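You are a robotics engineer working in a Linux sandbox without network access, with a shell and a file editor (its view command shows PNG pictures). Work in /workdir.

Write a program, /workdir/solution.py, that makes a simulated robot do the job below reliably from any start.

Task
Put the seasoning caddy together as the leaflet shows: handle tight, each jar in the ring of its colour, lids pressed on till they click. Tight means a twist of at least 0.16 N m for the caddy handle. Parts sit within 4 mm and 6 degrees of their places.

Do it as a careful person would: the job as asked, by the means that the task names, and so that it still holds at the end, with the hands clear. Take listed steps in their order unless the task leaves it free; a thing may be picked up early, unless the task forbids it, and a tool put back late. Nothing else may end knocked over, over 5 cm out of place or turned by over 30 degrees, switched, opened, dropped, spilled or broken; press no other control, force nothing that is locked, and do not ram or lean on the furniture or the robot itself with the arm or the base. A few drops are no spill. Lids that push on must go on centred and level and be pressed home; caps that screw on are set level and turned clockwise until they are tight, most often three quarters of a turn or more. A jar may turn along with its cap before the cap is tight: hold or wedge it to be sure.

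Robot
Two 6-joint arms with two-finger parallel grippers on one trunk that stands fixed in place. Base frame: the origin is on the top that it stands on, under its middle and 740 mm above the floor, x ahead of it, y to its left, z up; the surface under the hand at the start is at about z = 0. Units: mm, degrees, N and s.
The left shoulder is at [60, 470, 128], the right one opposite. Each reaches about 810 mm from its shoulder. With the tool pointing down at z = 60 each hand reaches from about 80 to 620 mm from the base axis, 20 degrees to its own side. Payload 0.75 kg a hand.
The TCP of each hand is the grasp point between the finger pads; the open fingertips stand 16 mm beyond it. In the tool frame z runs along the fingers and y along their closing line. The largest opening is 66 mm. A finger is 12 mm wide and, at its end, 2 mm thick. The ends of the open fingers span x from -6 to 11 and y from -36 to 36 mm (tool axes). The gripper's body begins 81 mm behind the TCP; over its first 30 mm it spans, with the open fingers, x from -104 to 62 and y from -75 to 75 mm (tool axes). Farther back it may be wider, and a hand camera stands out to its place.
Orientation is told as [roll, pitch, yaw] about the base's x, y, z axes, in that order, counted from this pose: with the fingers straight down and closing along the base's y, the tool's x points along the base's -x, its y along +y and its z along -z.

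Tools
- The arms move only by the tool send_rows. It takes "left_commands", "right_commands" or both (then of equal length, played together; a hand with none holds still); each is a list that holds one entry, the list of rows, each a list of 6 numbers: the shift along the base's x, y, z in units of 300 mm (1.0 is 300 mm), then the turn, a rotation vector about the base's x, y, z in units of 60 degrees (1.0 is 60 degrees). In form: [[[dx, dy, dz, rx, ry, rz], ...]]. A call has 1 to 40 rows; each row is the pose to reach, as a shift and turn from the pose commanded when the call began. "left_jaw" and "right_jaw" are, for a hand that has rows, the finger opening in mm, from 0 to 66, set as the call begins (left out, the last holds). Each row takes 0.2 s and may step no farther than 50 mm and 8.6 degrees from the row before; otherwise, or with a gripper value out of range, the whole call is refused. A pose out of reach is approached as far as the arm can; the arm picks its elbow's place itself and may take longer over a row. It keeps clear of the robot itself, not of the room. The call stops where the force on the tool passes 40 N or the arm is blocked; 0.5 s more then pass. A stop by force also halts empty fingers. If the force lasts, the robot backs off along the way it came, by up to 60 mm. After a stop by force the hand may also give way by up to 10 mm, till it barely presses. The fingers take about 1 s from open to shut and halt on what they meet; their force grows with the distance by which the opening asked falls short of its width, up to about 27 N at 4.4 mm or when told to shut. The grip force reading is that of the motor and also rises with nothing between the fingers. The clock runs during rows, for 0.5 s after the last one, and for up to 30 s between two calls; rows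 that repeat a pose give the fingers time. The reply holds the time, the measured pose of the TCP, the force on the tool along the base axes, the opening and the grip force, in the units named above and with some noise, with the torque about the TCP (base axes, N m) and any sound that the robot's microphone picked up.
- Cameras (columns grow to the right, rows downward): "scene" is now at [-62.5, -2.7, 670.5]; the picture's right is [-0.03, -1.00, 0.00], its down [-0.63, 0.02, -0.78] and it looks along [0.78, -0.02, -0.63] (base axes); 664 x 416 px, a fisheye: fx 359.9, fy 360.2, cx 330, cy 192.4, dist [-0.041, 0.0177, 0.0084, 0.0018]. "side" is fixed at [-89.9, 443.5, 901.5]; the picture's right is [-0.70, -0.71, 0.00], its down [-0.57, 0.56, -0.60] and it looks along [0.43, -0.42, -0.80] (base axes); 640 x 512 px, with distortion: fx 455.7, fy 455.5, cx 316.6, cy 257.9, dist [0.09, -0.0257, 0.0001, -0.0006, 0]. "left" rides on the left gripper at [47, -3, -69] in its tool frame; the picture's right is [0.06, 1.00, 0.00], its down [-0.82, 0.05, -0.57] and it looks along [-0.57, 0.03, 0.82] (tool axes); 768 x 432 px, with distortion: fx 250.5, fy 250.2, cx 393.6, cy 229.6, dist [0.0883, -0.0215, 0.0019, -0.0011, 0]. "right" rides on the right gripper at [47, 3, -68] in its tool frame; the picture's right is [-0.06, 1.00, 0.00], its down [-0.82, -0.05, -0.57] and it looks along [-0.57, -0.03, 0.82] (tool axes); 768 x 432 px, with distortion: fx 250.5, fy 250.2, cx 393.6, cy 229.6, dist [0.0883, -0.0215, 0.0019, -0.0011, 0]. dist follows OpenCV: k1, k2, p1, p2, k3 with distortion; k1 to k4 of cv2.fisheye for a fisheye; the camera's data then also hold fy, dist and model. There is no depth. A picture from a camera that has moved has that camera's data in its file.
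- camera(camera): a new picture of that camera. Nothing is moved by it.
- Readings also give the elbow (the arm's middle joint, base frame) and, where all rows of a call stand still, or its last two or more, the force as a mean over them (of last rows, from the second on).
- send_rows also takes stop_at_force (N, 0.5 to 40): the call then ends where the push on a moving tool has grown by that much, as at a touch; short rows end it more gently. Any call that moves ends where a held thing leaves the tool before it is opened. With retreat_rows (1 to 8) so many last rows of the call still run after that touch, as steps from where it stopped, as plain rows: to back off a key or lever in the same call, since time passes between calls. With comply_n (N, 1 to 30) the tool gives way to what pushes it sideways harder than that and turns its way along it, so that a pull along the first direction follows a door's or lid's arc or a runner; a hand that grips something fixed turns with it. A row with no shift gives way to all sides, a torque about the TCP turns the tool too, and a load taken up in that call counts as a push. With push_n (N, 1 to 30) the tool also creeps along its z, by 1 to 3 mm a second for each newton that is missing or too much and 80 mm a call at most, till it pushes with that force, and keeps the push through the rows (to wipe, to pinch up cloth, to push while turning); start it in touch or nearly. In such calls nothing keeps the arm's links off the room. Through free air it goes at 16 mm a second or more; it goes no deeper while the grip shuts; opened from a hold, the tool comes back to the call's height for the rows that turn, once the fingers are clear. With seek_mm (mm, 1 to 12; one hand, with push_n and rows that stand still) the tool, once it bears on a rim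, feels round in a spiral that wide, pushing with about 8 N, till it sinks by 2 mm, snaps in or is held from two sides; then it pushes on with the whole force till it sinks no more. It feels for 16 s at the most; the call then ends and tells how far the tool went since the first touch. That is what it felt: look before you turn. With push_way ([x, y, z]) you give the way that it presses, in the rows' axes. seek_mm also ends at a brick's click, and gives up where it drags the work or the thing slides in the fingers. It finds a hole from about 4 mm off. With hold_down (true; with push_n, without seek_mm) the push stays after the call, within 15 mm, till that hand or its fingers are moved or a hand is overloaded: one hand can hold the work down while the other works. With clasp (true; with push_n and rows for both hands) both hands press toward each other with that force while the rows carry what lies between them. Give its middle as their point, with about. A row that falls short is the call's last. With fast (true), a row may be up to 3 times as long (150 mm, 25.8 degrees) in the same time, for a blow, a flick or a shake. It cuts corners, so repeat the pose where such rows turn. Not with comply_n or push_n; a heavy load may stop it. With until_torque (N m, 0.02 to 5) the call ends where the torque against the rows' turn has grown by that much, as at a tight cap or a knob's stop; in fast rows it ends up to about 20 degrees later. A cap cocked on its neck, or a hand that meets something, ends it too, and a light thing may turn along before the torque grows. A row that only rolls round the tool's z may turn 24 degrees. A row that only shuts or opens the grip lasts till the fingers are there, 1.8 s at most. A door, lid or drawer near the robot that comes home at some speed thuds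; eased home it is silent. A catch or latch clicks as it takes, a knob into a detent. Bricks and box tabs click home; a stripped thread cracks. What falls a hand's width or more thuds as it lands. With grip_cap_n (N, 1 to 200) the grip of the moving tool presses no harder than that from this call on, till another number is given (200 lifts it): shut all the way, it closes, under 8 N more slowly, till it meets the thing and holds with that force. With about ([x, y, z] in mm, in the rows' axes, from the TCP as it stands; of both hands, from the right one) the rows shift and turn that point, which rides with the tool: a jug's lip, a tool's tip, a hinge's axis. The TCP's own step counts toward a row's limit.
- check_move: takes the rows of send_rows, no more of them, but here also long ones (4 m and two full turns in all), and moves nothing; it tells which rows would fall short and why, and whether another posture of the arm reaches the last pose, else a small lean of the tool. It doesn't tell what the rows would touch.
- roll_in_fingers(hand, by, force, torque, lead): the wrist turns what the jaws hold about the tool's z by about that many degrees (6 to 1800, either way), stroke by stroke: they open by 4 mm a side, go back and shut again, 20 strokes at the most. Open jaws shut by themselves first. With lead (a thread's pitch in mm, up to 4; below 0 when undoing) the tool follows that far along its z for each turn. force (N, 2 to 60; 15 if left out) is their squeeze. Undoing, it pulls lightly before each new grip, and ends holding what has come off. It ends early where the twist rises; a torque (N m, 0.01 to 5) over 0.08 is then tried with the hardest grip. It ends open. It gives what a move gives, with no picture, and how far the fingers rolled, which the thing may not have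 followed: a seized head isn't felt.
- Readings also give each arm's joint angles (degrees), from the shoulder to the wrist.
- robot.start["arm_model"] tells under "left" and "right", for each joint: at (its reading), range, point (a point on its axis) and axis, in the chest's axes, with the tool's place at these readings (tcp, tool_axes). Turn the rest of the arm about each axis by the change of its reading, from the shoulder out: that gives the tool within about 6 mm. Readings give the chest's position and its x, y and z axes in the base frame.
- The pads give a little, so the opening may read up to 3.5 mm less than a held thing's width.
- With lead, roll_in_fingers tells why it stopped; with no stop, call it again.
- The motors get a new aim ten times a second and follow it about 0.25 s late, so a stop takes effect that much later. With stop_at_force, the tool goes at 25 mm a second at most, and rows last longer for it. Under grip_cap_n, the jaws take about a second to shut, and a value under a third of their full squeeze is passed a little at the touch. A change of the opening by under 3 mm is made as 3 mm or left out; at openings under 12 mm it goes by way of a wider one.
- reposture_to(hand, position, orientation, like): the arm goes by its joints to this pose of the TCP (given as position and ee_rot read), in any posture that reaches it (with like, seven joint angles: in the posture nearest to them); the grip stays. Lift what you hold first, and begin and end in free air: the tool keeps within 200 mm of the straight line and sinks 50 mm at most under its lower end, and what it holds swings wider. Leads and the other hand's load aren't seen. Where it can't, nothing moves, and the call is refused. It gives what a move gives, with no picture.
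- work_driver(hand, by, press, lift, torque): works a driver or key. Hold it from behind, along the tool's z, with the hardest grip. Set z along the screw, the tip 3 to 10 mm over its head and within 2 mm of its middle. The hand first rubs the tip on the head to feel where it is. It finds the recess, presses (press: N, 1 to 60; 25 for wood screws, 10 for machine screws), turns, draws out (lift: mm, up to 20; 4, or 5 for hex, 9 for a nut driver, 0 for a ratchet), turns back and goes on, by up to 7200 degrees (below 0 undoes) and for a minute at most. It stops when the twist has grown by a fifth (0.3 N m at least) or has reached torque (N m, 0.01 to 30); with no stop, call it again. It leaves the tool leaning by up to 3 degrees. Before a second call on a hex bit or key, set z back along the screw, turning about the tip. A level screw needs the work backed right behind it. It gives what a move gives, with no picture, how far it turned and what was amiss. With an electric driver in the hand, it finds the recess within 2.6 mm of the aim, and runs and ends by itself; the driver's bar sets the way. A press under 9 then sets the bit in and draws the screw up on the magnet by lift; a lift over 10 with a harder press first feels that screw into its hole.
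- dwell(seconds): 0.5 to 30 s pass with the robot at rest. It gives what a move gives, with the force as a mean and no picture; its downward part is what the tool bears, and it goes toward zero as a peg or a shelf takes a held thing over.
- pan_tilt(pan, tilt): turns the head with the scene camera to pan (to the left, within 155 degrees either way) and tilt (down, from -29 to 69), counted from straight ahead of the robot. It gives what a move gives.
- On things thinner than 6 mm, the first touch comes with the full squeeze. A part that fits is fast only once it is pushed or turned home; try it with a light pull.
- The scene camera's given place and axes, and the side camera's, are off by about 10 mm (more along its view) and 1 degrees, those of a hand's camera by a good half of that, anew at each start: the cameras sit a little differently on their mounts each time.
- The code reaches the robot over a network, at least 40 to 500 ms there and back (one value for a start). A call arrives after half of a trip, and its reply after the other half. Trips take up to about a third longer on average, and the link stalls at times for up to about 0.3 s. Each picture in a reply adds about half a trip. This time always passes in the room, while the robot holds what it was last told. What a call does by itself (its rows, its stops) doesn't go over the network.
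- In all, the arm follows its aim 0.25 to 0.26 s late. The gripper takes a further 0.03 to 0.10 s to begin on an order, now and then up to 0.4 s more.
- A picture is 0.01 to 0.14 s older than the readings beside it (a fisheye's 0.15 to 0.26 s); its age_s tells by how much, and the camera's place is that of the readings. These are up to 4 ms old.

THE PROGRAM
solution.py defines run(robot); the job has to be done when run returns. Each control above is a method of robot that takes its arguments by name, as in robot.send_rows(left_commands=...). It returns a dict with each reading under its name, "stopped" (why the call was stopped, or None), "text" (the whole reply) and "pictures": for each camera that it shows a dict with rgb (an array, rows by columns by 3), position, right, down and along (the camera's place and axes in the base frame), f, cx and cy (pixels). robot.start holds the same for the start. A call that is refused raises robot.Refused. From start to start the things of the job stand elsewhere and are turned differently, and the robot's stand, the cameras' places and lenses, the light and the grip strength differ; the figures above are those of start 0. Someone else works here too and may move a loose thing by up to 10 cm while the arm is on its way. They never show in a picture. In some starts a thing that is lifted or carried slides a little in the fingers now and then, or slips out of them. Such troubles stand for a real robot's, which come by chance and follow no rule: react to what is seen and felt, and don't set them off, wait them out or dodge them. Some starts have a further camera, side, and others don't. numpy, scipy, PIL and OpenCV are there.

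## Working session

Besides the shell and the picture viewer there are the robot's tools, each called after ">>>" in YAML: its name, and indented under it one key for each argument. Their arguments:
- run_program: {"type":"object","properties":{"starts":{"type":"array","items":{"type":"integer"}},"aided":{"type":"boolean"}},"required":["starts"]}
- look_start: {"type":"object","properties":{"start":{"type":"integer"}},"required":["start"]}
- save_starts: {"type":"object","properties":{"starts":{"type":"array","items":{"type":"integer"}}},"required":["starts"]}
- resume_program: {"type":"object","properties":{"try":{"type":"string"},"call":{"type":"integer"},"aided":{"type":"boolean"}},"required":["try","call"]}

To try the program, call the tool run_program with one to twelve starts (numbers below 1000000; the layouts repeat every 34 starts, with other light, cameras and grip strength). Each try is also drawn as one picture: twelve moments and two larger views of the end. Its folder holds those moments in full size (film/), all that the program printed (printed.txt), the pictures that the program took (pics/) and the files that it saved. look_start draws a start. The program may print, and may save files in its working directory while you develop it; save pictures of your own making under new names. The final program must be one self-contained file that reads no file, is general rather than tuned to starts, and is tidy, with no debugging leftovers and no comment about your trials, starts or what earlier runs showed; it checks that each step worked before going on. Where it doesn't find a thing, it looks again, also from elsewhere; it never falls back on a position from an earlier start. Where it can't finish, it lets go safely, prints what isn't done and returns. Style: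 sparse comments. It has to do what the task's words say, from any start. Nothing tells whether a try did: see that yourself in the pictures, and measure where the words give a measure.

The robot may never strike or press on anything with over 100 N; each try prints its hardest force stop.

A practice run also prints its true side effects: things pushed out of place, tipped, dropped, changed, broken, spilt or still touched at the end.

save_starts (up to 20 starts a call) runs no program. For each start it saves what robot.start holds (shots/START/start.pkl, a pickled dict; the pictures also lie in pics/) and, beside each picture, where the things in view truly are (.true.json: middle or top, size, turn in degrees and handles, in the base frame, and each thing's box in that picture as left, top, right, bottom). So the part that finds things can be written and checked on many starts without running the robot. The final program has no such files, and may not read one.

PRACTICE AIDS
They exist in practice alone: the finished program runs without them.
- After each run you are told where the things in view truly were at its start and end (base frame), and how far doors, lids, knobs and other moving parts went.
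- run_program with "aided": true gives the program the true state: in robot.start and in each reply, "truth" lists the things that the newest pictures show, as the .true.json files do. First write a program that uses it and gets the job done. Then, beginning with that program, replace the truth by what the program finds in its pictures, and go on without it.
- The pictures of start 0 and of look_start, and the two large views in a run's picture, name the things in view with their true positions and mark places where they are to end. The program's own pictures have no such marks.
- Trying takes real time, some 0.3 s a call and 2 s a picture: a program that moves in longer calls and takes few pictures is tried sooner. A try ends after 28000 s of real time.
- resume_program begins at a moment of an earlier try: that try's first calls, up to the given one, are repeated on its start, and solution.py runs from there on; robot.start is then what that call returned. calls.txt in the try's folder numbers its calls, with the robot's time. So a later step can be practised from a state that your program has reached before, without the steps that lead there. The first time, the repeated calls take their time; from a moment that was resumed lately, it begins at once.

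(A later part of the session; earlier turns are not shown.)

>>> run_program:
  starts: [250,252,262,263,264,265,266,267,268,269,270,271]
  aided: true

```text
start 250: the program ran to its end; ended at 1360 s after 808 calls; force stops 0; side effects: none; picture: runs/048_start250/film.png
truly, at the start (base frame, mm): caddy base middle [298.0, -43.0, 31.0], turned -89.0 degrees; brass spacer middle [183.0, 380.0, 13.0], turned -114.0 degrees; brass spacer middle [151.0, 189.0, 13.0], turned -55.0 degrees; brass spacer middle [499.0, 281.0, 13.0], turned 17.0 degrees; brass spacer middle [201.0, 186.0, 13.0], turned 144.0 degrees; jar holder plate middle [337.0, 202.0, 23.0], turned -89.0 degrees; chilli flake jar middle [518.0, -318.0, 33.0], turned 146.0 degrees; seasoning spoon middle [420.0, -210.0, 65.0], turned -90.0 degrees; sugar jar middle [340.0, -274.0, 43.0], turned -90.0 degrees; seasoning spoon middle [420.0, -280.0, 65.0], turned -90.0 degrees; peanut jar middle [367.0, -354.0, 43.0], turned 114.0 degrees; seasoning spoon middle [420.0, -350.0, 65.0], turned -90.0 degrees; green chilli jar middle [329.0, -527.0, 33.0], turned -128.0 degrees; seasoning spoon middle [420.0, -420.0, 65.0], turned -90.0 degrees; caddy handle middle [499.0, 390.0, 12.0], turned -12.0 degrees; jar lid middle [241.0, -378.0, 23.0], turned 13.0 degrees
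truly, at the end (base frame, mm): caddy base middle [299.0, -43.0, 31.0], turned -91.0 degrees; brass spacer middle [220.0, 38.0, 31.0], turned -147.0 degrees; brass spacer middle [378.0, -124.0, 31.0], turned -130.0 degrees; brass spacer middle [218.0, -121.0, 31.0], turned 6.0 degrees; brass spacer middle [381.0, 35.0, 31.0], turned 156.0 degrees; jar holder plate middle [300.0, -42.0, 37.0], turned -91.0 degrees; chilli flake jar middle [260.0, -1.0, 51.0], turned 113.0 degrees; seasoning spoon middle [225.0, -41.0, 73.0], turned -91.0 degrees; sugar jar middle [258.0, -83.0, 51.0], turned 176.0 degrees; seasoning spoon middle [301.0, 32.0, 73.0], turned 179.0 degrees; peanut jar middle [343.0, 0.0, 51.0], turned 173.0 degrees; seasoning spoon middle [374.0, -42.0, 73.0], turned 90.0 degrees; green chilli jar middle [341.0, -86.0, 51.0], turned -110.0 degrees; seasoning spoon middle [299.0, -116.0, 73.0], turned 0.0 degrees; caddy handle middle [299.0, -43.0, 97.0], turned 19.0 degrees; jar lid middle [343.0, 0.0, 91.0], turned 115.0 degrees

start 252: the program ran to its end; ended at 3306 s after 1730 calls; force stops 0; side effects: none; picture: runs/048_start252/film.png
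truly, at the start (base frame, mm): caddy base middle [300.0, -30.0, 31.0], turned -90.0 degrees; brass spacer middle [136.0, 339.0, 13.0], turned 171.0 degrees; brass spacer middle [478.0, 318.0, 13.0], turned -171.0 degrees; brass spacer middle [174.0, 440.0, 13.0], turned 58.0 degrees; brass spacer middle [462.0, 118.0, 13.0], turned 88.0 degrees; jar holder plate middle [308.0, 205.0, 23.0], turned -95.0 degrees; chilli flake jar middle [361.0, -197.0, 43.0], turned -72.0 degrees; seasoning spoon middle [420.0, -210.0, 65.0], turned -90.0 degrees; sugar jar middle [340.0, -274.0, 43.0], turned -90.0 degrees; seasoning spoon middle [420.0, -280.0, 65.0], turned -90.0 degrees; peanut jar middle [292.0, -358.0, 43.0], turned 105.0 degrees; seasoning spoon middle [420.0, -350.0, 65.0], turned -90.0 degrees; green chilli jar middle [517.0, -344.0, 33.0], turned -140.0 degrees; seasoning spoon middle [420.0, -420.0, 65.0], turned -90.0 degrees; caddy handle middle [332.0, 435.0, 12.0], turned -87.0 degrees; jar lid middle [246.0, -170.0, 23.0], turned 180.0 degrees
truly, at the end (base frame, mm): caddy base middle [301.0, -30.0, 31.0], turned -91.0 degrees; brass spacer middle [381.0, 49.0, 31.0], turned -177.0 degrees; brass spacer middle [380.0, -111.0, 31.0], turned 173.0 degrees; brass spacer middle [220.0, -108.0, 31.0], turned -80.0 degrees; jar holder plate middle [300.0, -31.0, 37.0], turned -91.0 degrees; chilli flake jar middle [258.0, 12.0, 51.0], turned -132.0 degrees; seasoning spoon middle [314.0, -118.0, 105.0], turned -89.0 degrees; sugar jar middle [257.0, -72.0, 51.0], turned -61.0 degrees; seasoning spoon middle [298.0, -104.0, 73.0], turned 0.0 degrees; peanut jar middle [342.0, 10.0, 51.0], turned -121.0 degrees; seasoning spoon middle [300.0, 44.0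, 73.0], turned 179.0 degrees; green chilli jar middle [342.0, -72.0, 51.0], turned -116.0 degrees; seasoning spoon middle [226.0, -31.0, 73.0], turned -90.0 degrees; caddy handle middle [301.0, -30.0, 97.0], turned -68.0 degrees; jar lid middle [342.0, 10.0, 91.0], turned -151.0 degrees; jar lid middle [257.0, -72.0, 91.0], turned 69.0 degrees
Can't go on: a spoon is missing
Not done: 1 x spoon

start 262: the program ran to its end; ended at 1427 s after 822 calls; force stops 0; side effects: none; picture: runs/048_start262/film.png
truly, at the start (base frame, mm): caddy base middle [254.0, -115.0, 31.0], turned -88.0 degrees; brass spacer middle [189.0, 262.0, 8.0], turned -94.0 degrees; brass spacer middle [148.0, 27.0, 13.0], turned 33.0 degrees; brass spacer middle [285.0, 267.0, 23.0], turned 90.0 degrees; brass spacer middle [511.0, 271.0, 13.0], turned -90.0 degrees; jar holder plate middle [326.0, 141.0, 23.0], turned -94.0 degrees; chilli flake jar middle [347.0, -288.0, 43.0], turned 85.0 degrees; seasoning spoon middle [433.0, -310.0, 65.0], turned -89.0 degrees; sugar jar middle [354.0, -375.0, 43.0], turned -89.0 degrees; seasoning spoon middle [434.0, -380.0, 65.0], turned -89.0 degrees; peanut jar middle [354.0, -457.0, 43.0], turned -89.0 degrees; seasoning spoon middle [434.0, -450.0, 65.0], turned -89.0 degrees; green chilli jar middle [411.0, -607.0, 33.0], turned -167.0 degrees; seasoning spoon middle [435.0, -520.0, 65.0], turned -89.0 degrees; caddy handle middle [401.0, 266.0, 22.0], turned 51.0 degrees; jar lid middle [325.0, -548.0, 23.0], turned 42.0 degrees
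truly, at the end (base frame, mm): caddy base middle [254.0, -115.0, 31.0], turned -88.0 degrees; brass spacer middle [171.0, -37.0, 31.0], turned -115.0 degrees; brass spacer middle [337.0, -192.0, 31.0], turned 6.0 degrees; brass spacer middle [332.0, -32.0, 31.0], turned 0.0 degrees; brass spacer middle [177.0, -198.0, 31.0], turned -123.0 degrees; jar holder plate middle [254.0, -116.0, 37.0], turned -88.0 degrees; chilli flake jar middle [212.0, -75.0, 51.0], turned 102.0 degrees; seasoning spoon middle [255.0, -189.0, 73.0], turned 2.0 degrees; sugar jar middle [212.0, -160.0, 51.0], turned -12.0 degrees; seasoning spoon middle [252.0, -42.0, 73.0], turned -178.0 degrees; peanut jar middle [294.0, -72.0, 51.0], turned -27.0 degrees; seasoning spoon middle [180.0, -118.0, 73.0], turned -90.0 degrees; green chilli jar middle [296.0, -157.0, 51.0], turned -120.0 degrees; seasoning spoon middle [328.0, -112.0, 73.0], turned 92.0 degrees; caddy handle middle [254.0, -115.0, 97.0], turned 56.0 degrees; jar lid middle [212.0, -160.0, 91.0], turned 119.0 degrees

start 263: the program ran to its end; ended at 1443 s after 889 calls; force stops 0; side effects: none; picture: runs/048_start263/film.png
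truly, at the start (base frame, mm): caddy base middle [278.0, -22.0, 31.0], turned -89.0 degrees; brass spacer middle [185.0, 325.0, 13.0], turned 120.0 degrees; brass spacer middle [442.0, 217.0, 23.0], turned -141.0 degrees; brass spacer middle [247.0, 344.0, 23.0], turned -43.0 degrees; brass spacer middle [454.0, 331.0, 13.0], turned -8.0 degrees; jar holder plate middle [321.0, 203.0, 23.0], turned -89.0 degrees; chilli flake jar middle [174.0, -232.0, 38.0], turned 95.0 degrees; seasoning spoon middle [420.0, -210.0, 65.0], turned -90.0 degrees; sugar jar middle [319.0, -282.0, 43.0], turned 163.0 degrees; seasoning spoon middle [420.0, -280.0, 65.0], turned -90.0 degrees; peanut jar middle [340.0, -356.0, 43.0], turned -90.0 degrees; seasoning spoon middle [420.0, -350.0, 65.0], turned -90.0 degrees; green chilli jar middle [390.0, -499.0, 38.0], turned -7.0 degrees; seasoning spoon middle [420.0, -420.0, 65.0], turned -90.0 degrees; caddy handle middle [499.0, 432.0, 12.0], turned 89.0 degrees; jar lid middle [262.0, -174.0, 23.0], turned 129.0 degrees
truly, at the end (base frame, mm): caddy base middle [278.0, -22.0, 31.0], turned -90.0 degrees; brass spacer middle [197.0, 57.0, 31.0], turned 86.0 degrees; brass spacer middle [199.0, -104.0, 31.0], turned 176.0 degrees; brass spacer middle [359.0, -101.0, 31.0], turned -84.0 degrees; brass spacer middle [358.0, 59.0, 31.0], turned -36.0 degrees; jar holder plate middle [278.0, -22.0, 37.0], turned -89.0 degrees; chilli flake jar middle [236.0, 19.0, 51.0], turned 179.0 degrees; seasoning spoon middle [278.0, 52.0, 73.0], turned -179.0 degrees; sugar jar middle [237.0, -63.0, 51.0], turned 75.0 degrees; seasoning spoon middle [276.0, -96.0, 73.0], turned 1.0 degrees; peanut jar middle [321.0, 21.0, 51.0], turned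 5.0 degrees; seasoning spoon middle [205.0, -20.0, 73.0], turned -90.0 degrees; green chilli jar middle [321.0, -63.0, 51.0], turned 117.0 degrees; seasoning spoon middle [354.0, -19.0, 73.0], turned 91.0 degrees; caddy handle middle [278.0, -22.0, 97.0], turned 66.0 degrees; jar lid middle [321.0, 21.0, 91.0], turned 101.0 degrees

start 264: the program ran to its end; ended at 1248 s after 756 calls; force stops 0; side effects: none; picture: runs/048_start264/film.png
truly, at the start (base frame, mm): caddy base middle [286.0, -126.0, 31.0], turned -89.0 degrees; brass spacer middle [169.0, 250.0, 13.0], turned -128.0 degrees; brass spacer middle [149.0, 294.0, 13.0], turned -16.0 degrees; brass spacer middle [503.0, 132.0, 13.0], turned -36.0 degrees; brass spacer middle [448.0, 305.0, 13.0], turned 4.0 degrees; jar holder plate middle [365.0, 99.0, 23.0], turned -93.0 degrees; chilli flake jar middle [221.0, -421.0, 43.0], turned -168.0 degrees; seasoning spoon middle [408.0, -315.0, 65.0], turned -91.0 degrees; sugar jar middle [327.0, -378.0, 43.0], turned -91.0 degrees; seasoning spoon middle [407.0, -385.0, 65.0], turned -91.0 degrees; peanut jar middle [347.0, -460.0, 43.0], turned -49.0 degrees; seasoning spoon middle [406.0, -455.0, 65.0], turned -91.0 degrees; green chilli jar middle [292.0, -298.0, 43.0], turned -155.0 degrees; seasoning spoon middle [405.0, -525.0, 65.0], turned -91.0 degrees; caddy handle middle [373.0, 360.0, 12.0], turned -99.0 degrees; jar lid middle [192.0, -282.0, 23.0], turned -139.0 degrees
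truly, at the end (base frame, mm): caddy base middle [286.0, -125.0, 31.0], turned -89.0 degrees; brass spacer middle [203.0, -46.0, 31.0], turned -123.0 degrees; brass spacer middle [208.0, -206.0, 31.0], turned -119.0 degrees; brass spacer middle [367.0, -203.0, 31.0], turned -126.0 degrees; brass spacer middle [364.0, -43.0, 31.0], turned -144.0 degrees; jar holder plate middle [286.0, -125.0, 37.0], turned -90.0 degrees; chilli flake jar middle [244.0, -85.0, 51.0], turned -153.0 degrees; seasoning spoon middle [211.0, -126.0, 73.0], turned -90.0 degrees; sugar jar middle [245.0, -167.0, 51.0], turned 28.0 degrees; seasoning spoon middle [361.0, -124.0, 73.0], turned 90.0 degrees; peanut jar middle [328.0, -84.0, 51.0], turned -4.0 degrees; seasoning spoon middle [285.0, -199.0, 73.0], turned 2.0 degrees; green chilli jar middle [329.0, -167.0, 51.0], turned -125.0 degrees; seasoning spoon middle [285.0, -51.0, 73.0], turned -180.0 degrees; caddy handle middle [286.0, -125.0, 97.0], turned 1.0 degrees; jar lid middle [328.0, -84.0, 91.0], turned -139.0 degrees

start 265: the program ran to its end; ended at 1533 s after 858 calls; force stops 0; side effects: none; picture: runs/048_start265/film.png
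truly, at the start (base frame, mm): caddy base middle [304.0, -16.0, 31.0], turned -81.0 degrees; brass spacer middle [167.0, 387.0, 8.0], turned 92.0 degrees; brass spacer middle [484.0, 167.0, 13.0], turned 76.0 degrees; brass spacer middle [453.0, 84.0, 13.0], turned 74.0 degrees; brass spacer middle [437.0, 254.0, 23.0], turned -137.0 degrees; jar holder plate middle [300.0, 250.0, 23.0], turned 7.0 degrees; chilli flake jar middle [340.0, -192.0, 43.0], turned -90.0 degrees; seasoning spoon middle [420.0, -210.0, 65.0], turned -90.0 degrees; sugar jar middle [340.0, -274.0, 43.0], turned -90.0 degrees; seasoning spoon middle [420.0, -280.0, 65.0], turned -90.0 degrees; peanut jar middle [340.0, -356.0, 43.0], turned -90.0 degrees; seasoning spoon middle [420.0, -350.0, 65.0], turned -90.0 degrees; green chilli jar middle [371.0, -470.0, 43.0], turned 179.0 degrees; seasoning spoon middle [420.0, -420.0, 65.0], turned -90.0 degrees; caddy handle middle [454.0, 347.0, 19.0], turned 21.0 degrees; jar lid middle [215.0, -196.0, 23.0], turned -171.0 degrees
truly, at the end (base frame, mm): caddy base middle [301.0, -15.0, 31.0], turned -87.0 degrees; brass spacer middle [218.0, 61.0, 31.0], turned -64.0 degrees; brass spacer middle [226.0, -99.0, 31.0], turned 34.0 degrees; brass spacer middle [384.0, -92.0, 31.0], turned 74.0 degrees; brass spacer middle [378.0, 67.0, 31.0], turned -165.0 degrees; jar holder plate middle [301.0, -16.0, 37.0], turned -88.0 degrees; chilli flake jar middle [256.0, 25.0, 51.0], turned -103.0 degrees; seasoning spoon middle [296.0, 47.0, 55.0], turned 167.0 degrees; sugar jar middle [259.0, -59.0, 51.0], turned -28.0 degrees; seasoning spoon middle [374.0, -13.0, 73.0], turned 91.0 degrees; peanut jar middle [342.0, 29.0, 51.0], turned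 -27.0 degrees; seasoning spoon middle [304.0, -89.0, 73.0], turned 2.0 degrees; green chilli jar middle [345.0, -55.0, 51.0], turned -134.0 degrees; seasoning spoon middle [418.0, -420.0, 65.0], turned -90.0 degrees; caddy handle middle [301.0, -15.0, 97.0], turned 35.0 degrees; jar lid middle [342.0, 29.0, 91.0], turned 132.0 degrees
Can't go on: no hold on the fallen spoon gets it to its place
Not done: 2 x spoon

start 266: the program ran to its end; ended at 1601 s after 990 calls; force stops 0; side effects: none; picture: runs/048_start266/film.png
truly, at the start (base frame, mm): caddy base middle [261.0, 14.0, 31.0], turned -91.0 degrees; brass spacer middle [170.0, 383.0, 13.0], turned -62.0 degrees; brass spacer middle [483.0, 225.0, 13.0], turned 163.0 degrees; brass spacer middle [472.0, 289.0, 13.0], turned 61.0 degrees; brass spacer middle [348.0, 463.0, 13.0], turned -50.0 degrees; jar holder plate middle [325.0, 260.0, 23.0], turned -90.0 degrees; chilli flake jar middle [340.0, -142.0, 43.0], turned -90.0 degrees; seasoning spoon middle [420.0, -160.0, 65.0], turned -90.0 degrees; sugar jar middle [340.0, -224.0, 43.0], turned -90.0 degrees; seasoning spoon middle [420.0, -230.0, 65.0], turned -90.0 degrees; peanut jar middle [340.0, -306.0, 43.0], turned -90.0 degrees; seasoning spoon middle [420.0, -300.0, 65.0], turned -90.0 degrees; green chilli jar middle [432.0, -453.0, 33.0], turned 109.0 degrees; seasoning spoon middle [420.0, -370.0, 65.0], turned -90.0 degrees; caddy handle middle [297.0, 415.0, 22.0], turned -76.0 degrees; jar lid middle [229.0, -133.0, 23.0], turned 23.0 degrees
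truly, at the end (base frame, mm): caddy base middle [261.0, 15.0, 31.0], turned -91.0 degrees; brass spacer middle [179.0, -63.0, 31.0], turned -36.0 degrees; brass spacer middle [342.0, 93.0, 31.0], turned 128.0 degrees; brass spacer middle [182.0, 97.0, 31.0], turned 13.0 degrees; brass spacer middle [339.0, -67.0, 31.0], turned -114.0 degrees; jar holder plate middle [260.0, 15.0, 37.0], turned -92.0 degrees; chilli flake jar middle [218.0, 59.0, 51.0], turned -120.0 degrees; seasoning spoon middle [334.0, 14.0, 73.0], turned 88.0 degrees; sugar jar middle [218.0, -25.0, 51.0], turned -152.0 degrees; seasoning spoon middle [262.0, 89.0, 73.0], turned 178.0 degrees; peanut jar middle [303.0, 55.0, 51.0], turned 15.0 degrees; seasoning spoon middle [258.0, -59.0, 73.0], turned -1.0 degrees; green chilli jar middle [300.0, -28.0, 51.0], turned -118.0 degrees; seasoning spoon middle [186.0, 17.0, 73.0], turned -92.0 degrees; caddy handle middle [261.0, 15.0, 97.0], turned 144.0 degrees; jar lid middle [218.0, -25.0, 91.0], turned 36.0 degrees

start 267: the program ran to its end; ended at 1243 s after 731 calls; force stops 0; side effects: none; picture: runs/048_start267/film.png
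truly, at the start (base frame, mm): caddy base middle [311.0, -28.0, 31.0], turned -88.0 degrees; brass spacer middle [177.0, 312.0, 8.0], turned -87.0 degrees; brass spacer middle [169.0, 82.0, 13.0], turned -33.0 degrees; brass spacer middle [472.0, 266.0, 8.0], turned 91.0 degrees; brass spacer middle [205.0, 225.0, 23.0], turned -50.0 degrees; jar holder plate middle [325.0, 210.0, 23.0], turned -90.0 degrees; chilli flake jar middle [340.0, -192.0, 43.0], turned -90.0 degrees; seasoning spoon middle [420.0, -210.0, 65.0], turned -90.0 degrees; sugar jar middle [294.0, -267.0, 43.0], turned 112.0 degrees; seasoning spoon middle [420.0, -280.0, 65.0], turned -90.0 degrees; peanut jar middle [340.0, -356.0, 43.0], turned -90.0 degrees; seasoning spoon middle [420.0, -350.0, 65.0], turned -90.0 degrees; green chilli jar middle [473.0, -231.0, 38.0], turned -87.0 degrees; seasoning spoon middle [420.0, -420.0, 65.0], turned -90.0 degrees; caddy handle middle [522.0, 374.0, 12.0], turned 126.0 degrees; jar lid middle [132.0, -101.0, 13.0], turned 8.0 degrees
truly, at the end (base frame, mm): caddy base middle [312.0, -28.0, 31.0], turned -88.0 degrees; brass spacer middle [391.0, 54.0, 31.0], turned -114.0 degrees; brass spacer middle [234.0, -111.0, 31.0], turned -44.0 degrees; brass spacer middle [229.0, 50.0, 31.0], turned 6.0 degrees; brass spacer middle [395.0, -106.0, 31.0], turned -93.0 degrees; jar holder plate middle [313.0, -27.0, 37.0], turned -89.0 degrees; chilli flake jar middle [269.0, 14.0, 51.0], turned -119.0 degrees; seasoning spoon middle [238.0, -30.0, 73.0], turned -89.0 degrees; sugar jar middle [272.0, -70.0, 51.0], turned 54.0 degrees; seasoning spoon middle [387.0, -26.0, 73.0], turned 91.0 degrees; peanut jar middle [352.0, 15.0, 51.0], turned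 -44.0 degrees; seasoning spoon middle [310.0, 47.0, 73.0], turned -179.0 degrees; green chilli jar middle [357.0, -69.0, 51.0], turned -21.0 degrees; seasoning spoon middle [315.0, -102.0, 73.0], turned 1.0 degrees; caddy handle middle [312.0, -28.0, 97.0], turned 87.0 degrees; jar lid middle [357.0, -69.0, 91.0], turned 24.0 degrees

start 268: the program ran to its end; ended at 1275 s after 723 calls; force stops 0; side effects: none; picture: runs/048_start268/film.png
truly, at the start (base frame, mm): caddy base middle [285.0, -18.0, 31.0], turned 89.0 degrees; brass spacer middle [180.0, 336.0, 13.0], turned -175.0 degrees; brass spacer middle [320.0, 421.0, 8.0], turned 5.0 degrees; brass spacer middle [198.0, 395.0, 13.0], turned 171.0 degrees; brass spacer middle [441.0, 421.0, 13.0], turned -145.0 degrees; jar holder plate middle [333.0, 211.0, 23.0], turned -90.0 degrees; chilli flake jar middle [498.0, -441.0, 33.0], turned 113.0 degrees; seasoning spoon middle [411.0, -222.0, 65.0], turned -90.0 degrees; sugar jar middle [331.0, -286.0, 43.0], turned -90.0 degrees; seasoning spoon middle [411.0, -292.0, 65.0], turned -90.0 degrees; peanut jar middle [358.0, -363.0, 43.0], turned -25.0 degrees; seasoning spoon middle [411.0, -362.0, 65.0], turned -90.0 degrees; green chilli jar middle [516.0, -341.0, 33.0], turned -88.0 degrees; seasoning spoon middle [411.0, -432.0, 65.0], turned -90.0 degrees; caddy handle middle [463.0, 258.0, 17.0], turned -57.0 degrees; jar lid middle [241.0, -181.0, 23.0], turned 88.0 degrees
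truly, at the end (base frame, mm): caddy base middle [286.0, -18.0, 31.0], turned 89.0 degrees; brass spacer middle [208.0, 63.0, 31.0], turned -179.0 degrees; brass spacer middle [367.0, 59.0, 31.0], turned 155.0 degrees; brass spacer middle [204.0, -96.0, 31.0], turned 51.0 degrees; jar holder plate middle [286.0, -18.0, 37.0], turned -91.0 degrees; chilli flake jar middle [244.0, 23.0, 51.0], turned 143.0 degrees; seasoning spoon middle [287.0, 57.0, 73.0], turned 179.0 degrees; sugar jar middle [244.0, -59.0, 51.0], turned -31.0 degrees; seasoning spoon middle [410.0, -292.0, 65.0], turned -90.0 degrees; peanut jar middle [329.0, 23.0, 51.0], turned 34.0 degrees; seasoning spoon middle [362.0, 35.0, 55.0], turned 11.0 degrees; green chilli jar middle [327.0, -61.0, 51.0], turned -89.0 degrees; seasoning spoon middle [411.0, -432.0, 65.0], turned -90.0 degrees; caddy handle middle [286.0, -18.0, 97.0], turned 108.0 degrees; jar lid middle [327.0, -61.0, 91.0], turned 116.0 degrees; jar lid middle [329.0, 23.0, 91.0], turned 127.0 degrees
Can't go on: no hold on the fallen spoon gets it to its place
Not done: 3 x spoon

start 269: the program ran to its end; ended at 1380 s after 812 calls; force stops 0; side effects: none; picture: runs/048_start269/film.png
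truly, at the start (base frame, mm): caddy base middle [310.0, -221.0, 31.0], turned 178.0 degrees; brass spacer middle [198.0, 182.0, 23.0], turned 168.0 degrees; brass spacer middle [183.0, -157.0, 13.0], turned -7.0 degrees; brass spacer middle [286.0, 206.0, 8.0], turned -3.0 degrees; brass spacer middle [386.0, 223.0, 13.0], turned -53.0 degrees; jar holder plate middle [309.0, 6.0, 23.0], turned -91.0 degrees; chilli flake jar middle [485.0, -576.0, 33.0], turned -173.0 degrees; seasoning spoon middle [420.0, -410.0, 65.0], turned -90.0 degrees; sugar jar middle [340.0, -474.0, 43.0], turned -90.0 degrees; seasoning spoon middle [420.0, -480.0, 65.0], turned -90.0 degrees; peanut jar middle [307.0, -558.0, 43.0], turned -74.0 degrees; seasoning spoon middle [420.0, -550.0, 65.0], turned -90.0 degrees; green chilli jar middle [151.0, -663.0, 33.0], turned 1.0 degrees; seasoning spoon middle [420.0, -620.0, 65.0], turned -90.0 degrees; caddy handle middle [447.0, 141.0, 17.0], turned 32.0 degrees; jar lid middle [142.0, -347.0, 13.0], turned -31.0 degrees
truly, at the end (base frame, mm): caddy base middle [310.0, -220.0, 31.0], turned 178.0 degrees; brass spacer middle [227.0, -298.0, 31.0], turned 151.0 degrees; brass spacer middle [387.0, -304.0, 31.0], turned -53.0 degrees; brass spacer middle [233.0, -138.0, 31.0], turned -50.0 degrees; brass spacer middle [392.0, -144.0, 31.0], turned -54.0 degrees; jar holder plate middle [311.0, -220.0, 37.0], turned -92.0 degrees; chilli flake jar middle [271.0, -175.0, 51.0], turned 140.0 degrees; seasoning spoon middle [308.0, -294.0, 73.0], turned -3.0 degrees; sugar jar middle [268.0, -259.0, 51.0], turned 28.0 degrees; seasoning spoon middle [236.0, -216.0, 73.0], turned -93.0 degrees; peanut jar middle [355.0, -180.0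, 51.0], turned -90.0 degrees; seasoning spoon middle [315.0, -146.0, 73.0], turned 177.0 degrees; green chilli jar middle [351.0, -265.0, 51.0], turned 135.0 degrees; seasoning spoon middle [384.0, -223.0, 73.0], turned 88.0 degrees; caddy handle middle [310.0, -220.0, 97.0], turned 94.0 degrees; jar lid middle [271.0, -175.0, 91.0], turned 11.0 degrees

start 270: the program ran to its end; ended at 1332 s after 800 calls; force stops 0; side effects: none; picture: runs/048_start270/film.png
truly, at the start (base frame, mm): caddy base middle [290.0, -115.0, 31.0], turned -90.0 degrees; brass spacer middle [230.0, 260.0, 23.0], turned 90.0 degrees; brass spacer middle [136.0, -16.0, 13.0], turned -25.0 degrees; brass spacer middle [464.0, 6.0, 13.0], turned 18.0 degrees; brass spacer middle [474.0, 274.0, 8.0], turned -90.0 degrees; jar holder plate middle [284.0, 121.0, 23.0], turned 161.0 degrees; chilli flake jar middle [235.0, -272.0, 43.0], turned 166.0 degrees; seasoning spoon middle [420.0, -310.0, 65.0], turned -90.0 degrees; sugar jar middle [340.0, -374.0, 43.0], turned -90.0 degrees; seasoning spoon middle [420.0, -380.0, 65.0], turned -90.0 degrees; peanut jar middle [340.0, -456.0, 43.0], turned -90.0 degrees; seasoning spoon middle [420.0, -450.0, 65.0], turned -90.0 degrees; green chilli jar middle [280.0, -540.0, 43.0], turned 79.0 degrees; seasoning spoon middle [420.0, -520.0, 65.0], turned -90.0 degrees; caddy handle middle [301.0, 302.0, 17.0], turned 153.0 degrees; jar lid middle [146.0, -218.0, 13.0], turned -178.0 degrees
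truly, at the end (base frame, mm): caddy base middle [290.0, -115.0, 31.0], turned -90.0 degrees; brass spacer middle [209.0, -35.0, 31.0], turned 76.0 degrees; brass spacer middle [370.0, -195.0, 31.0], turned -74.0 degrees; brass spacer middle [211.0, -195.0, 31.0], turned 33.0 degrees; brass spacer middle [369.0, -35.0, 31.0], turned 114.0 degrees; jar holder plate middle [289.0, -116.0, 37.0], turned -90.0 degrees; chilli flake jar middle [246.0, -75.0, 51.0], turned 108.0 degrees; seasoning spoon middle [363.0, -117.0, 73.0], turned 90.0 degrees; sugar jar middle [247.0, -158.0, 51.0], turned -73.0 degrees; seasoning spoon middle [289.0, -42.0, 73.0], turned -180.0 degrees; peanut jar middle [332.0, -74.0, 51.0], turned -10.0 degrees; seasoning spoon middle [216.0, -116.0, 73.0], turned -90.0 degrees; green chilli jar middle [331.0, -157.0, 51.0], turned 125.0 degrees; seasoning spoon middle [290.0, -190.0, 73.0], turned 1.0 degrees; caddy handle middle [290.0, -115.0, 97.0], turned 76.0 degrees; jar lid middle [332.0, -74.0, 91.0], turned 152.0 degrees

start 271: the program ran to its end; ended at 1326 s after 863 calls; force stops 0; side effects: none; picture: runs/048_start271/film.png
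truly, at the start (base frame, mm): caddy base middle [264.0, -31.0, 31.0], turned -94.0 degrees; brass spacer middle [156.0, 356.0, 13.0], turned -160.0 degrees; brass spacer middle [211.0, 418.0, 8.0], turned -175.0 degrees; brass spacer middle [262.0, 396.0, 23.0], turned 175.0 degrees; brass spacer middle [487.0, 264.0, 13.0], turned 81.0 degrees; jar holder plate middle [313.0, 221.0, 23.0], turned -88.0 degrees; chilli flake jar middle [231.0, -444.0, 43.0], turned -166.0 degrees; seasoning spoon middle [420.0, -210.0, 65.0], turned -90.0 degrees; sugar jar middle [340.0, -274.0, 43.0], turned -90.0 degrees; seasoning spoon middle [420.0, -280.0, 65.0], turned -90.0 degrees; peanut jar middle [355.0, -356.0, 43.0], turned 111.0 degrees; seasoning spoon middle [420.0, -350.0, 65.0], turned -90.0 degrees; green chilli jar middle [262.0, -215.0, 43.0], turned 84.0 degrees; seasoning spoon middle [420.0, -420.0, 65.0], turned -90.0 degrees; caddy handle middle [478.0, 343.0, 12.0], turned 162.0 degrees; jar lid middle [450.0, -119.0, 13.0], turned -154.0 degrees
truly, at the end (base frame, mm): caddy base middle [263.0, -30.0, 31.0], turned -94.0 degrees; brass spacer middle [349.0, 43.0, 31.0], turned -170.0 degrees; brass spacer middle [189.0, 54.0, 31.0], turned 113.0 degrees; brass spacer middle [337.0, -115.0, 31.0], turned 86.0 degrees; brass spacer middle [177.0, -104.0, 31.0], turned -109.0 degrees; jar holder plate middle [263.0, -29.0, 37.0], turned -94.0 degrees; chilli flake jar middle [223.0, 16.0, 51.0], turned -103.0 degrees; seasoning spoon middle [267.0, 45.0, 73.0], turned 177.0 degrees; sugar jar middle [220.0, -67.0, 51.0], turned -107.0 degrees; seasoning spoon middle [189.0, -24.0, 73.0], turned -92.0 degrees; peanut jar middle [307.0, 9.0, 51.0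], turned -165.0 degrees; seasoning spoon middle [337.0, -34.0, 73.0], turned 87.0 degrees; green chilli jar middle [301.0, -74.0, 51.0], turned 77.0 degrees; seasoning spoon middle [257.0, -104.0, 73.0], turned -4.0 degrees; caddy handle middle [263.0, -30.0, 97.0], turned 163.0 degrees; jar lid middle [301.0, -74.0, 91.0], turned -113.0 degrees
```

```bash
cd /workdir; for s in 250 252 262 263 264 265 266 267 268 269 270 271; do echo "== $s"; grep -E "DROP|RETRY|STOP|fallen\?|plan fallen|Error" runs/048_start$s/out.txt | cut -c1-170 | head -14; done
```

```text
== 250
664 DROP -0.03 [424 -207 79.6]
665 RETRY test drop
667 RETRY the spoon has slipped out of the fingers
682 fallen? [486 -239 9.3] | 1.53 [487 -239 5.0] T[-0.3 -5.4 0] tilt 91/90 | 1.53 [487 -239 5.0] T[-0.3 -5.4 0] tilt 90/90
682 plan fallen spoon [487 -239 5.0] 90.33 right hold 13 cost 25.07 0.07 5.06 to [360 -225 14.5] 90.00 False
700 plan fallen spoon [310 -226 17.7] 86.74 right hold 7 cost 9.42 0.03 5.06 to [227 -43.6 17.6] 0.00 True
== 252
617 DROP 0.51 [309 -120 117]
618 RETRY test drop
620 RETRY the spoon has slipped out of the fingers
639 fallen? [311 -118 103] | 1.17 [309 -117 97.7] T[-4.6 0.5 -7.3] tilt 179/0 | 0.46 [299 -145 5.4] T[1.0 -40.7 -67.6] tilt 88/0
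639 RETRY no hold on the fallen spoon gets it to its place
658 fallen? [317 -101 100]
666 fallen? [307 -25.6 101]
686 fallen? [308 -120 101]
704 fallen? [226 -181 90.3] | 0.49 [266 -143 5.1] T[-32.5 -39.2 -67.9] tilt 85/0 | 0.28 [204 -140 1.2] T[-94.0 -36.1 -71.8] tilt 91/0
712 fallen? [198 28.3 84.1] | 0.47 [230 62.5 97.0] T[-70.5 18.5 24.0] tilt 134/0
781 fallen? [381 531 139] | 0.46 [425 508 3.1] T[125 464 -69.9] tilt 89/0 | 0.39 [377 494 4.9] T[77.1 450 -68.1] tilt 87/0
840 fallen? [275 55.8 49.4] | 0.26 [264 73.2 86.4] T[-36.3 29.2 13.4] tilt 139/0
847 fallen? [181 -221 163] | 0.33 [159 -157 3.8] T[-139 -53.4 -69.2] tilt 89/0
855 fallen? [292 -44.4 135]
== 262
466 RETRY the lid is not where it was thought to be
564 DROP -0.03 [437 -438 75.4]
565 RETRY test drop
567 RETRY the spoon has slipped out of the fingers
674 RETRY the spoon doesn't show in its hole
689 fallen? [184 -46.1 53.1] | 1.45 [184 -45.4 54.8] T[-0.4 0.6 -0.2] tilt 90/90 | 1.27 [182 -42.2 60.6] T[-1.6 3.8 5.6] tilt 96/90
689 plan fallen spoon [184 -45.4 54.8] 90.13 right hold 9 cost 87.79 77.62 5.06 to [180 -117 18.2] 0.01 True
== 263
188 RETRY the fingers don't get around the plate
498 RETRY the hand was stopped: stopped in row 7 (right hand): the held thing left the tool; the commanded pose is now the measured one
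500 RETRY the jar has slipped out of the fingers
669 DROP 0.67 [376 -145 78.6]
670 RETRY test drop
672 RETRY the spoon has slipped out of the fingers
687 fallen? [460 -138 6.9] | 1.55 [460 -135 4.5] T[3.6 3.8 -0.5] tilt 90/90
687 plan fallen spoon [460 -135 4.5] 89.97 right hold 0 cost 25.98 0.89 5.06 to [330 -225 14.5] 90.00 False
696 RETRY the hand was stopped: stopped in row 5 (right hand): the held thing left the tool; the commanded pose is now the measured one
698 RETRY the fallen spoon has slipped out of the fingers
713 fallen? [455 -134 5.0] | 1.59 [455 -133 4.3] T[3.1 3.9 -0.7] tilt 88/90
713 plan fallen spoon [455 -133 4.3] 87.70 right hold 13 cost 26.59 1.51 5.06 to [330 -225 14.5] 90.00 False
721 RETRY the hand was stopped: stopped in row 3 (right hand): the held thing left the tool; the commanded pose is now the measured one
723 RETRY the fallen spoon has slipped out of the fingers
== 264
100 RETRY the spacer is not where it was thought to be
594 DROP -0.03 [404 -313 78.5]
595 RETRY test drop
597 RETRY the spoon has slipped out of the fingers
612 fallen? [460 -293 8.2] | 1.50 [461 -293 5.4] T[-1.5 -1.6 0.4] tilt 91/90 | 0.21 [459 -340 3.0] T[-3.2 -49.2 -2.0] tilt 91/90
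612 plan fallen spoon [461 -293 5.4] 91.30 right hold 0 cost 28.39 3.39 5.06 to [165 -120 4.5] 90.00 False
629 plan fallen spoon [111 -119 5.1] 89.41 right hold 9 cost 12.11 0.05 5.06 to [212 -125 18.0] 0.00 True
== 265
153 RETRY the fingers missed the spacer
193 RETRY the hand was stopped: stopped in row 5 (left hand): the held thing left the tool; the commanded pose is now the measured one
195 RETRY the spacer has slipped out of the fingers
237 RETRY the hand was stopped: stopped in row 7 (left hand): the held thing left the tool; the commanded pose is now the measured one
239 RETRY the plate has slipped out of the fingers
626 DROP 0.63 [339 -37.1 119]
627 RETRY test drop
629 RETRY the spoon has slipped out of the fingers
648 fallen? [302 82.4 67.2] | 1.46 [288 103 7.9] T[-0.1 0.4 2.9] tilt 85/90 | 1.15 [316 105 5.8] T[28.5 1.9 0.8] tilt 91/90
648 plan fallen spoon [288 103 7.9] 85.24 left hold 9 cost 83.76 65.78 5.19 to [299 58.0 18.0] 0.00 True
744 RETRY the fingers missed the spoon
759 fallen? [296 49.7 59.0] | 1.38 [295 43.1 46.6] T[-1.2 -3.9 -8.4] tilt 85/90 | 1.17 [300 47.8 77.4] T[3.8 0.8 22.4] tilt 14/90
759 RETRY no hold on the fallen spoon gets it to its place
803 RETRY the fingers missed the spoon
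== 266
690 DROP 0.28 [355 -158 80.6]
691 RETRY test drop
693 RETRY the spoon has slipped out of the fingers
708 fallen? [290 -186 15.0] | 1.64 [290 -186 15.4] T[-1.5 1.0 0.4] tilt 90/90
708 plan fallen spoon [290 -186 15.4] 90.45 right hold 8 cost 11.30 0.00 5.25 to [256 -58.0 17.9] 0.00 True
715 RETRY the fingers don't get around the fallen spoon
730 fallen? [293 -186 14.9] | 1.65 [294 -186 16.0] T[-2.0 1.5 1.0] tilt 91/90
730 plan fallen spoon [294 -186 16.0] 91.04 right hold 9 cost 13.77 1.00 5.25 to [256 -58.0 17.9] 0.00 True
832 RETRY a pose is out of reach
851 RETRY the spoon has slipped out of the fingers
868 fallen? [279 -123 20.5] | 1.54 [279 -120 18.7] T[-1.5 0.9 0.7] tilt 96/96 | 0.43 [275 -117 62.5] T[-5.3 3.7 44.5] tilt 177/96
868 plan fallen spoon [279 -120 18.7] 96.48 right hold 9 cost 14.36 1.11 5.25 to [257 -57.5 18.3] 0.00 True
952 RETRY the spoon is not where it was thought to be
== 267
567 DROP -0.00 [417 -419 75.0]
568 RETRY test drop
570 RETRY the spoon has slipped out of the fingers
585 fallen? [438 -453 101] | 1.49 [478 -469 4.1] T[0.1 -4.2 -0.9] tilt 90/90 | 1.00 [478 -441 6.0] T[0 23.9 1.0] tilt 90/90
585 plan fallen spoon [478 -469 4.1] 89.97 right hold 13 cost 26.33 0.48 5.06 to [125 -115 4.5] 90.00 False
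601 plan fallen spoon [126 -66.0 8.6] 85.77 right hold 8 cost 9.66 0.03 5.06 to [317 -104 17.8] 0.00 True
== 268
602 DROP 1.10 [363 -17.1 74.9]
603 RETRY test drop
605 RETRY the spoon has slipped out of the fingers
624 fallen? [372 7.2 66.5] | 1.55 [363 38.2 54.8] T[1.2 3.2 -0.2] tilt 90/90 | 1.17 [361 33.1 43.8] T[-1.4 -1.9 -11.2] tilt 105/90
624 RETRY no hold on the fallen spoon gets it to its place
643 fallen? [365 38.9 58.9] | 1.60 [363 37.8 54.9] T[1.1 2.8 -0.1] tilt 90/90
643 RETRY no hold on the fallen spoon gets it to its place
662 fallen? [365 38.6 59.6] | 1.59 [363 37.6 54.7] T[1.3 2.6 -0.3] tilt 89/90 | 0.69 [377 56.5 54.4] T[15.0 21.5 -0.6] tilt 7/90
662 RETRY no hold on the fallen spoon gets it to its place
681 fallen? [365 39.0 60.5] | 1.59 [363 37.7 55.2] T[1.2 2.7 0.2] tilt 90/90 | 0.66 [380 68.7 74.6] T[18.4 33.7 19.6] tilt 15/90
681 RETRY no hold on the fallen spoon gets it to its place
700 fallen? [365 39.5 60.3] | 1.59 [363 37.9 54.3] T[1.0 2.9 -0.7] tilt 89/90 | 0.66 [377 56.8 54.2] T[14.6 21.8 -0.8] tilt 7/90
700 RETRY no hold on the fallen spoon gets it to its place
719 fallen? [365 39.5 59.1] | 1.59 [363 37.9 54.9] T[1.2 2.9 -0.1] tilt 90/90 | 0.66 [378 55.4 51.7] T[15.6 20.4 -3.3] tilt 8/90
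== 269
270 RETRY the fingers missed the handle
708 DROP 0.32 [369 -389 76.9]
709 RETRY test drop
711 RETRY the spoon has slipped out of the fingers
726 RETRY the fingers missed the spoon
741 fallen? [343 -355 18.9] | 1.39 [342 -353 14.7] T[2.2 5.7 -0.3] tilt 90/90 | 1.39 [342 -353 14.7] T[2.2 5.6 -0.3] tilt 90/90
741 plan fallen spoon [342 -353 14.7] 90.04 right hold 0 cost 94.69 69.69 5.06 to [179 -249 4.5] 90.00 False
757 plan fallen spoon [144 -200 6.1] 88.41 right hold 8 cost 10.41 0.01 5.06 to [238 -212 17.5] 0.00 True
== 270
629 DROP 0.45 [334 -251 75.9]
630 RETRY test drop
632 RETRY the spoon has slipped out of the fingers
647 fallen? [372 -225 8.5] | 1.44 [373 -225 5.8] T[3.2 1.3 0.8] tilt 91/90 | 1.44 [373 -225 5.8] T[3.3 1.3 0.8] tilt 91/90
647 plan fallen spoon [373 -225 5.8] 90.91 right hold 13 cost 123.83 98.59 5.06 to [70.0 45.0 4.5] 90.00 False
656 RETRY the fingers missed the fallen spoon
671 fallen? [372 -220 6.4] | 1.39 [372 -220 5.7] T[2.6 1.1 0.7] tilt 91/90 | 0.45 [374 -242 2.4] T[4.8 -21.3 -2.6] tilt 92/90
671 plan fallen spoon [372 -220 5.7] 90.57 right hold 13 cost 148.16 122.92 5.06 to [70.0 45.0 4.5] 90.00 False
690 plan fallen spoon [124 40.7 5.2] 89.23 left hold 8 cost 11.18 0.03 5.06 to [292 -41.4 17.9] 0.00 True
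== 271
204 RETRY the hand was stopped: stopped in row 5 (left hand): the held thing left the tool; the commanded pose is now the measured one
206 RETRY the plate has slipped out of the fingers
250 RETRY the hand was stopped: stopped in row 5 (left hand): the held thing left the tool; the commanded pose is now the measured one
252 RETRY the handle has slipped out of the fingers
458 RETRY the hand was stopped: stopped in row 5 (right hand): the held thing left the tool; the commanded pose is now the measured one
460 RETRY the jar has slipped out of the fingers
722 DROP 0.02 [403 -275 77.4]
723 RETRY test drop
725 RETRY the spoon has slipped out of the fingers
740 RETRY the fingers missed the spoon
755 fallen? [332 -262 16.1] | 1.65 [332 -262 16.1] T[-8.3 -2.7 1.1] tilt 86/90
755 plan fallen spoon [332 -262 16.1] 86.09 right hold 7 cost 10.23 0.03 5.65 to [252 -105 17.7] 0.00 True
```

```bash
cd /workdir && awk '$1>=640 && $1<=676' runs/048_start262/out.txt | grep -v "arrive\|sink" | cut -c1-200; echo ====; awk '$1>=648 && $1<=746' runs/048_start265/out.txt | grep -v "arrive\|sink\|caddy" | cut -c1-200
```

```text
645    probe [0 0] [-0.4 1.7 -30.7]
650 seated spoon 0.59 0.35 [-0.4 2.8 0 0.9 0.5 -0.1] T[0 1.5 -0.3] tilt 1/0 yaw -0.1
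650 DONE spoon [-0.4 2.8 0] 457.70 1140.10
650 plan spoon [437 -445 64.6] 1.74 right hold 13 cost 1.03 1.03 0.00 to [180 -117 17.7] 0.01 True
652   spot spoon 0.18 [-0.7 -2.4 0 -1.1 0.5 0] T[4.8 -4.9 -28.4] tilt 2/0 yaw 1.9
656   closed 7.80 [-1.1 0.7 1.0 0 -0.2 -0.1]
659   load 7.80 0.11 50 [-0.3 -0.3 -0.2 0.1 -1.0 -0.4] 0.26 39 [0 -1.0 0 1.1 -10.8 -0.1] alt T[1.7 -0.3 -27.3] tilt 11/0 yaw 3.2
659   caddy 0.84 140 [0.5 0.3 0.5 -0.1 0.1 0] 0.84 140 [0.5 0.3 0.5 -0.1 0.1 0] T[0.4 0.4 0.2] tilt 0/0 yaw -0.1
669    probe [0 0] [1.3 0.2 -28.5]
674 seated spoon 0.23 -0.20 [-0.6 0.9 0 -0.3 0.3 -0.1] T[-3.9 -69.9 18.2] tilt 0/90 yaw 10.8
674 RETRY the spoon doesn't show in its hole
====
648 fallen? [302 82.4 67.2] | 1.46 [288 103 7.9] T[-0.1 0.4 2.9] tilt 85/90 | 1.15 [316 105 5.8] T[28.5 1.9 0.8] tilt 91/90
648 plan fallen spoon [288 103 7.9] 85.24 left hold 9 cost 83.76 65.78 5.19 to [299 58.0 18.0] 0.00 True
651   spot fallen spoon 0.59 [1.0 -0.8 0 1.1 1.4 -1.1] T[1.0 0.5 4.2] tilt 84/90
658   closed 8.00 [1.7 0.7 0.4 -0.2 0.3 0.1]
661   load 8.00 0.44 97 [0.2 0.3 0.5 0 -0.8 -0.4] 0.45 98 [0.5 0 0.3 -0.3 -2.7 0.1] alt T[2.4 4.3 0.4] tilt 2/7
668    probe [0 0] [0.6 -8.0 -2.2]
671   load 8.00 0.36 97 [0.7 -1.0 0.4 0 -0.7 0.3] 0.39 97 [0.5 -1.0 0.4 -0.2 0.8 0.1] alt T[1.3 3.4 1.7] tilt 1/16
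678    probe [0 0] [-2.1 -8.8 -1.7]
681   load 8.00 0.20 99 [-0.6 -0.6 -0.7 -0.1 1.0 1.8] 0.28 99 [-0.2 0.5 -0.1 -0.2 3.5 0.1] alt T[1.9 3.3 3.5] tilt 3/24
689    probe [0 0] [-3.1 -8.7 -2.7]
692   load 8.20 0.39 90 [-0.2 0.7 -0.2 0 0.4 -0.7] 0.41 83 [0 -0.4 0.1 -2.8 -14.2 1.1]  T[2.1 3.2 6.2] tilt 1/31
706    probe [0 0] [0 -2.8 -37.3]
711 seated spoon 0.59 0.37 [-1.0 -0.1 0 -0.2 -0.1 75.9] T[1.9 10.6 18.1] tilt 0/90 yaw 1.1
711 plan spoon [422 -350 65.3] 1.00 right hold 4 cost 1.00 1.00 0.00 to [305 -90.2 18.1] 0.00 True
714   spot spoon 0.32 [0.2 0.8 0 0.4 -0.3 0] T[2.6 0.9 0.3] tilt 1/0 yaw -0.2
718   closed 7.00 [0.2 -2.6 2.2 0.6 -0.2 -0.5]
721   load 6.80 0.43 48 [-0.2 -0.2 -0.2 -0.7 -1.5 -0.2] 0.49 48 [0.1 -0.4 -0.1 -0.9 -1.7 0] alt T[1.0 -1.1 1.2] tilt 2/1 yaw 0.0
730    probe [0 0] [0.7 0.2 -30.2]
735 seated spoon 0.58 0.49 [-0.2 -0.4 0 -0.2 0.2 -0.2] T[0.8 -1.0 0.1] tilt 0/0 yaw 0.2
735 DONE spoon [-0.2 -0.4 0] 1248.50 1283.90
735 plan spoon [298 57.6 73.1] 0.21 left hold 15 cost 1.12 0.00 0.14 to [376 -12.8 18.1] 0.00 True
738   spot spoon 0.37 [-0.2 -3.0 0 1.1 0.6 0] T[2.2 6.6 18.1] tilt 1/90 yaw 1.1
744 RETRY the fingers missed the spoon
```

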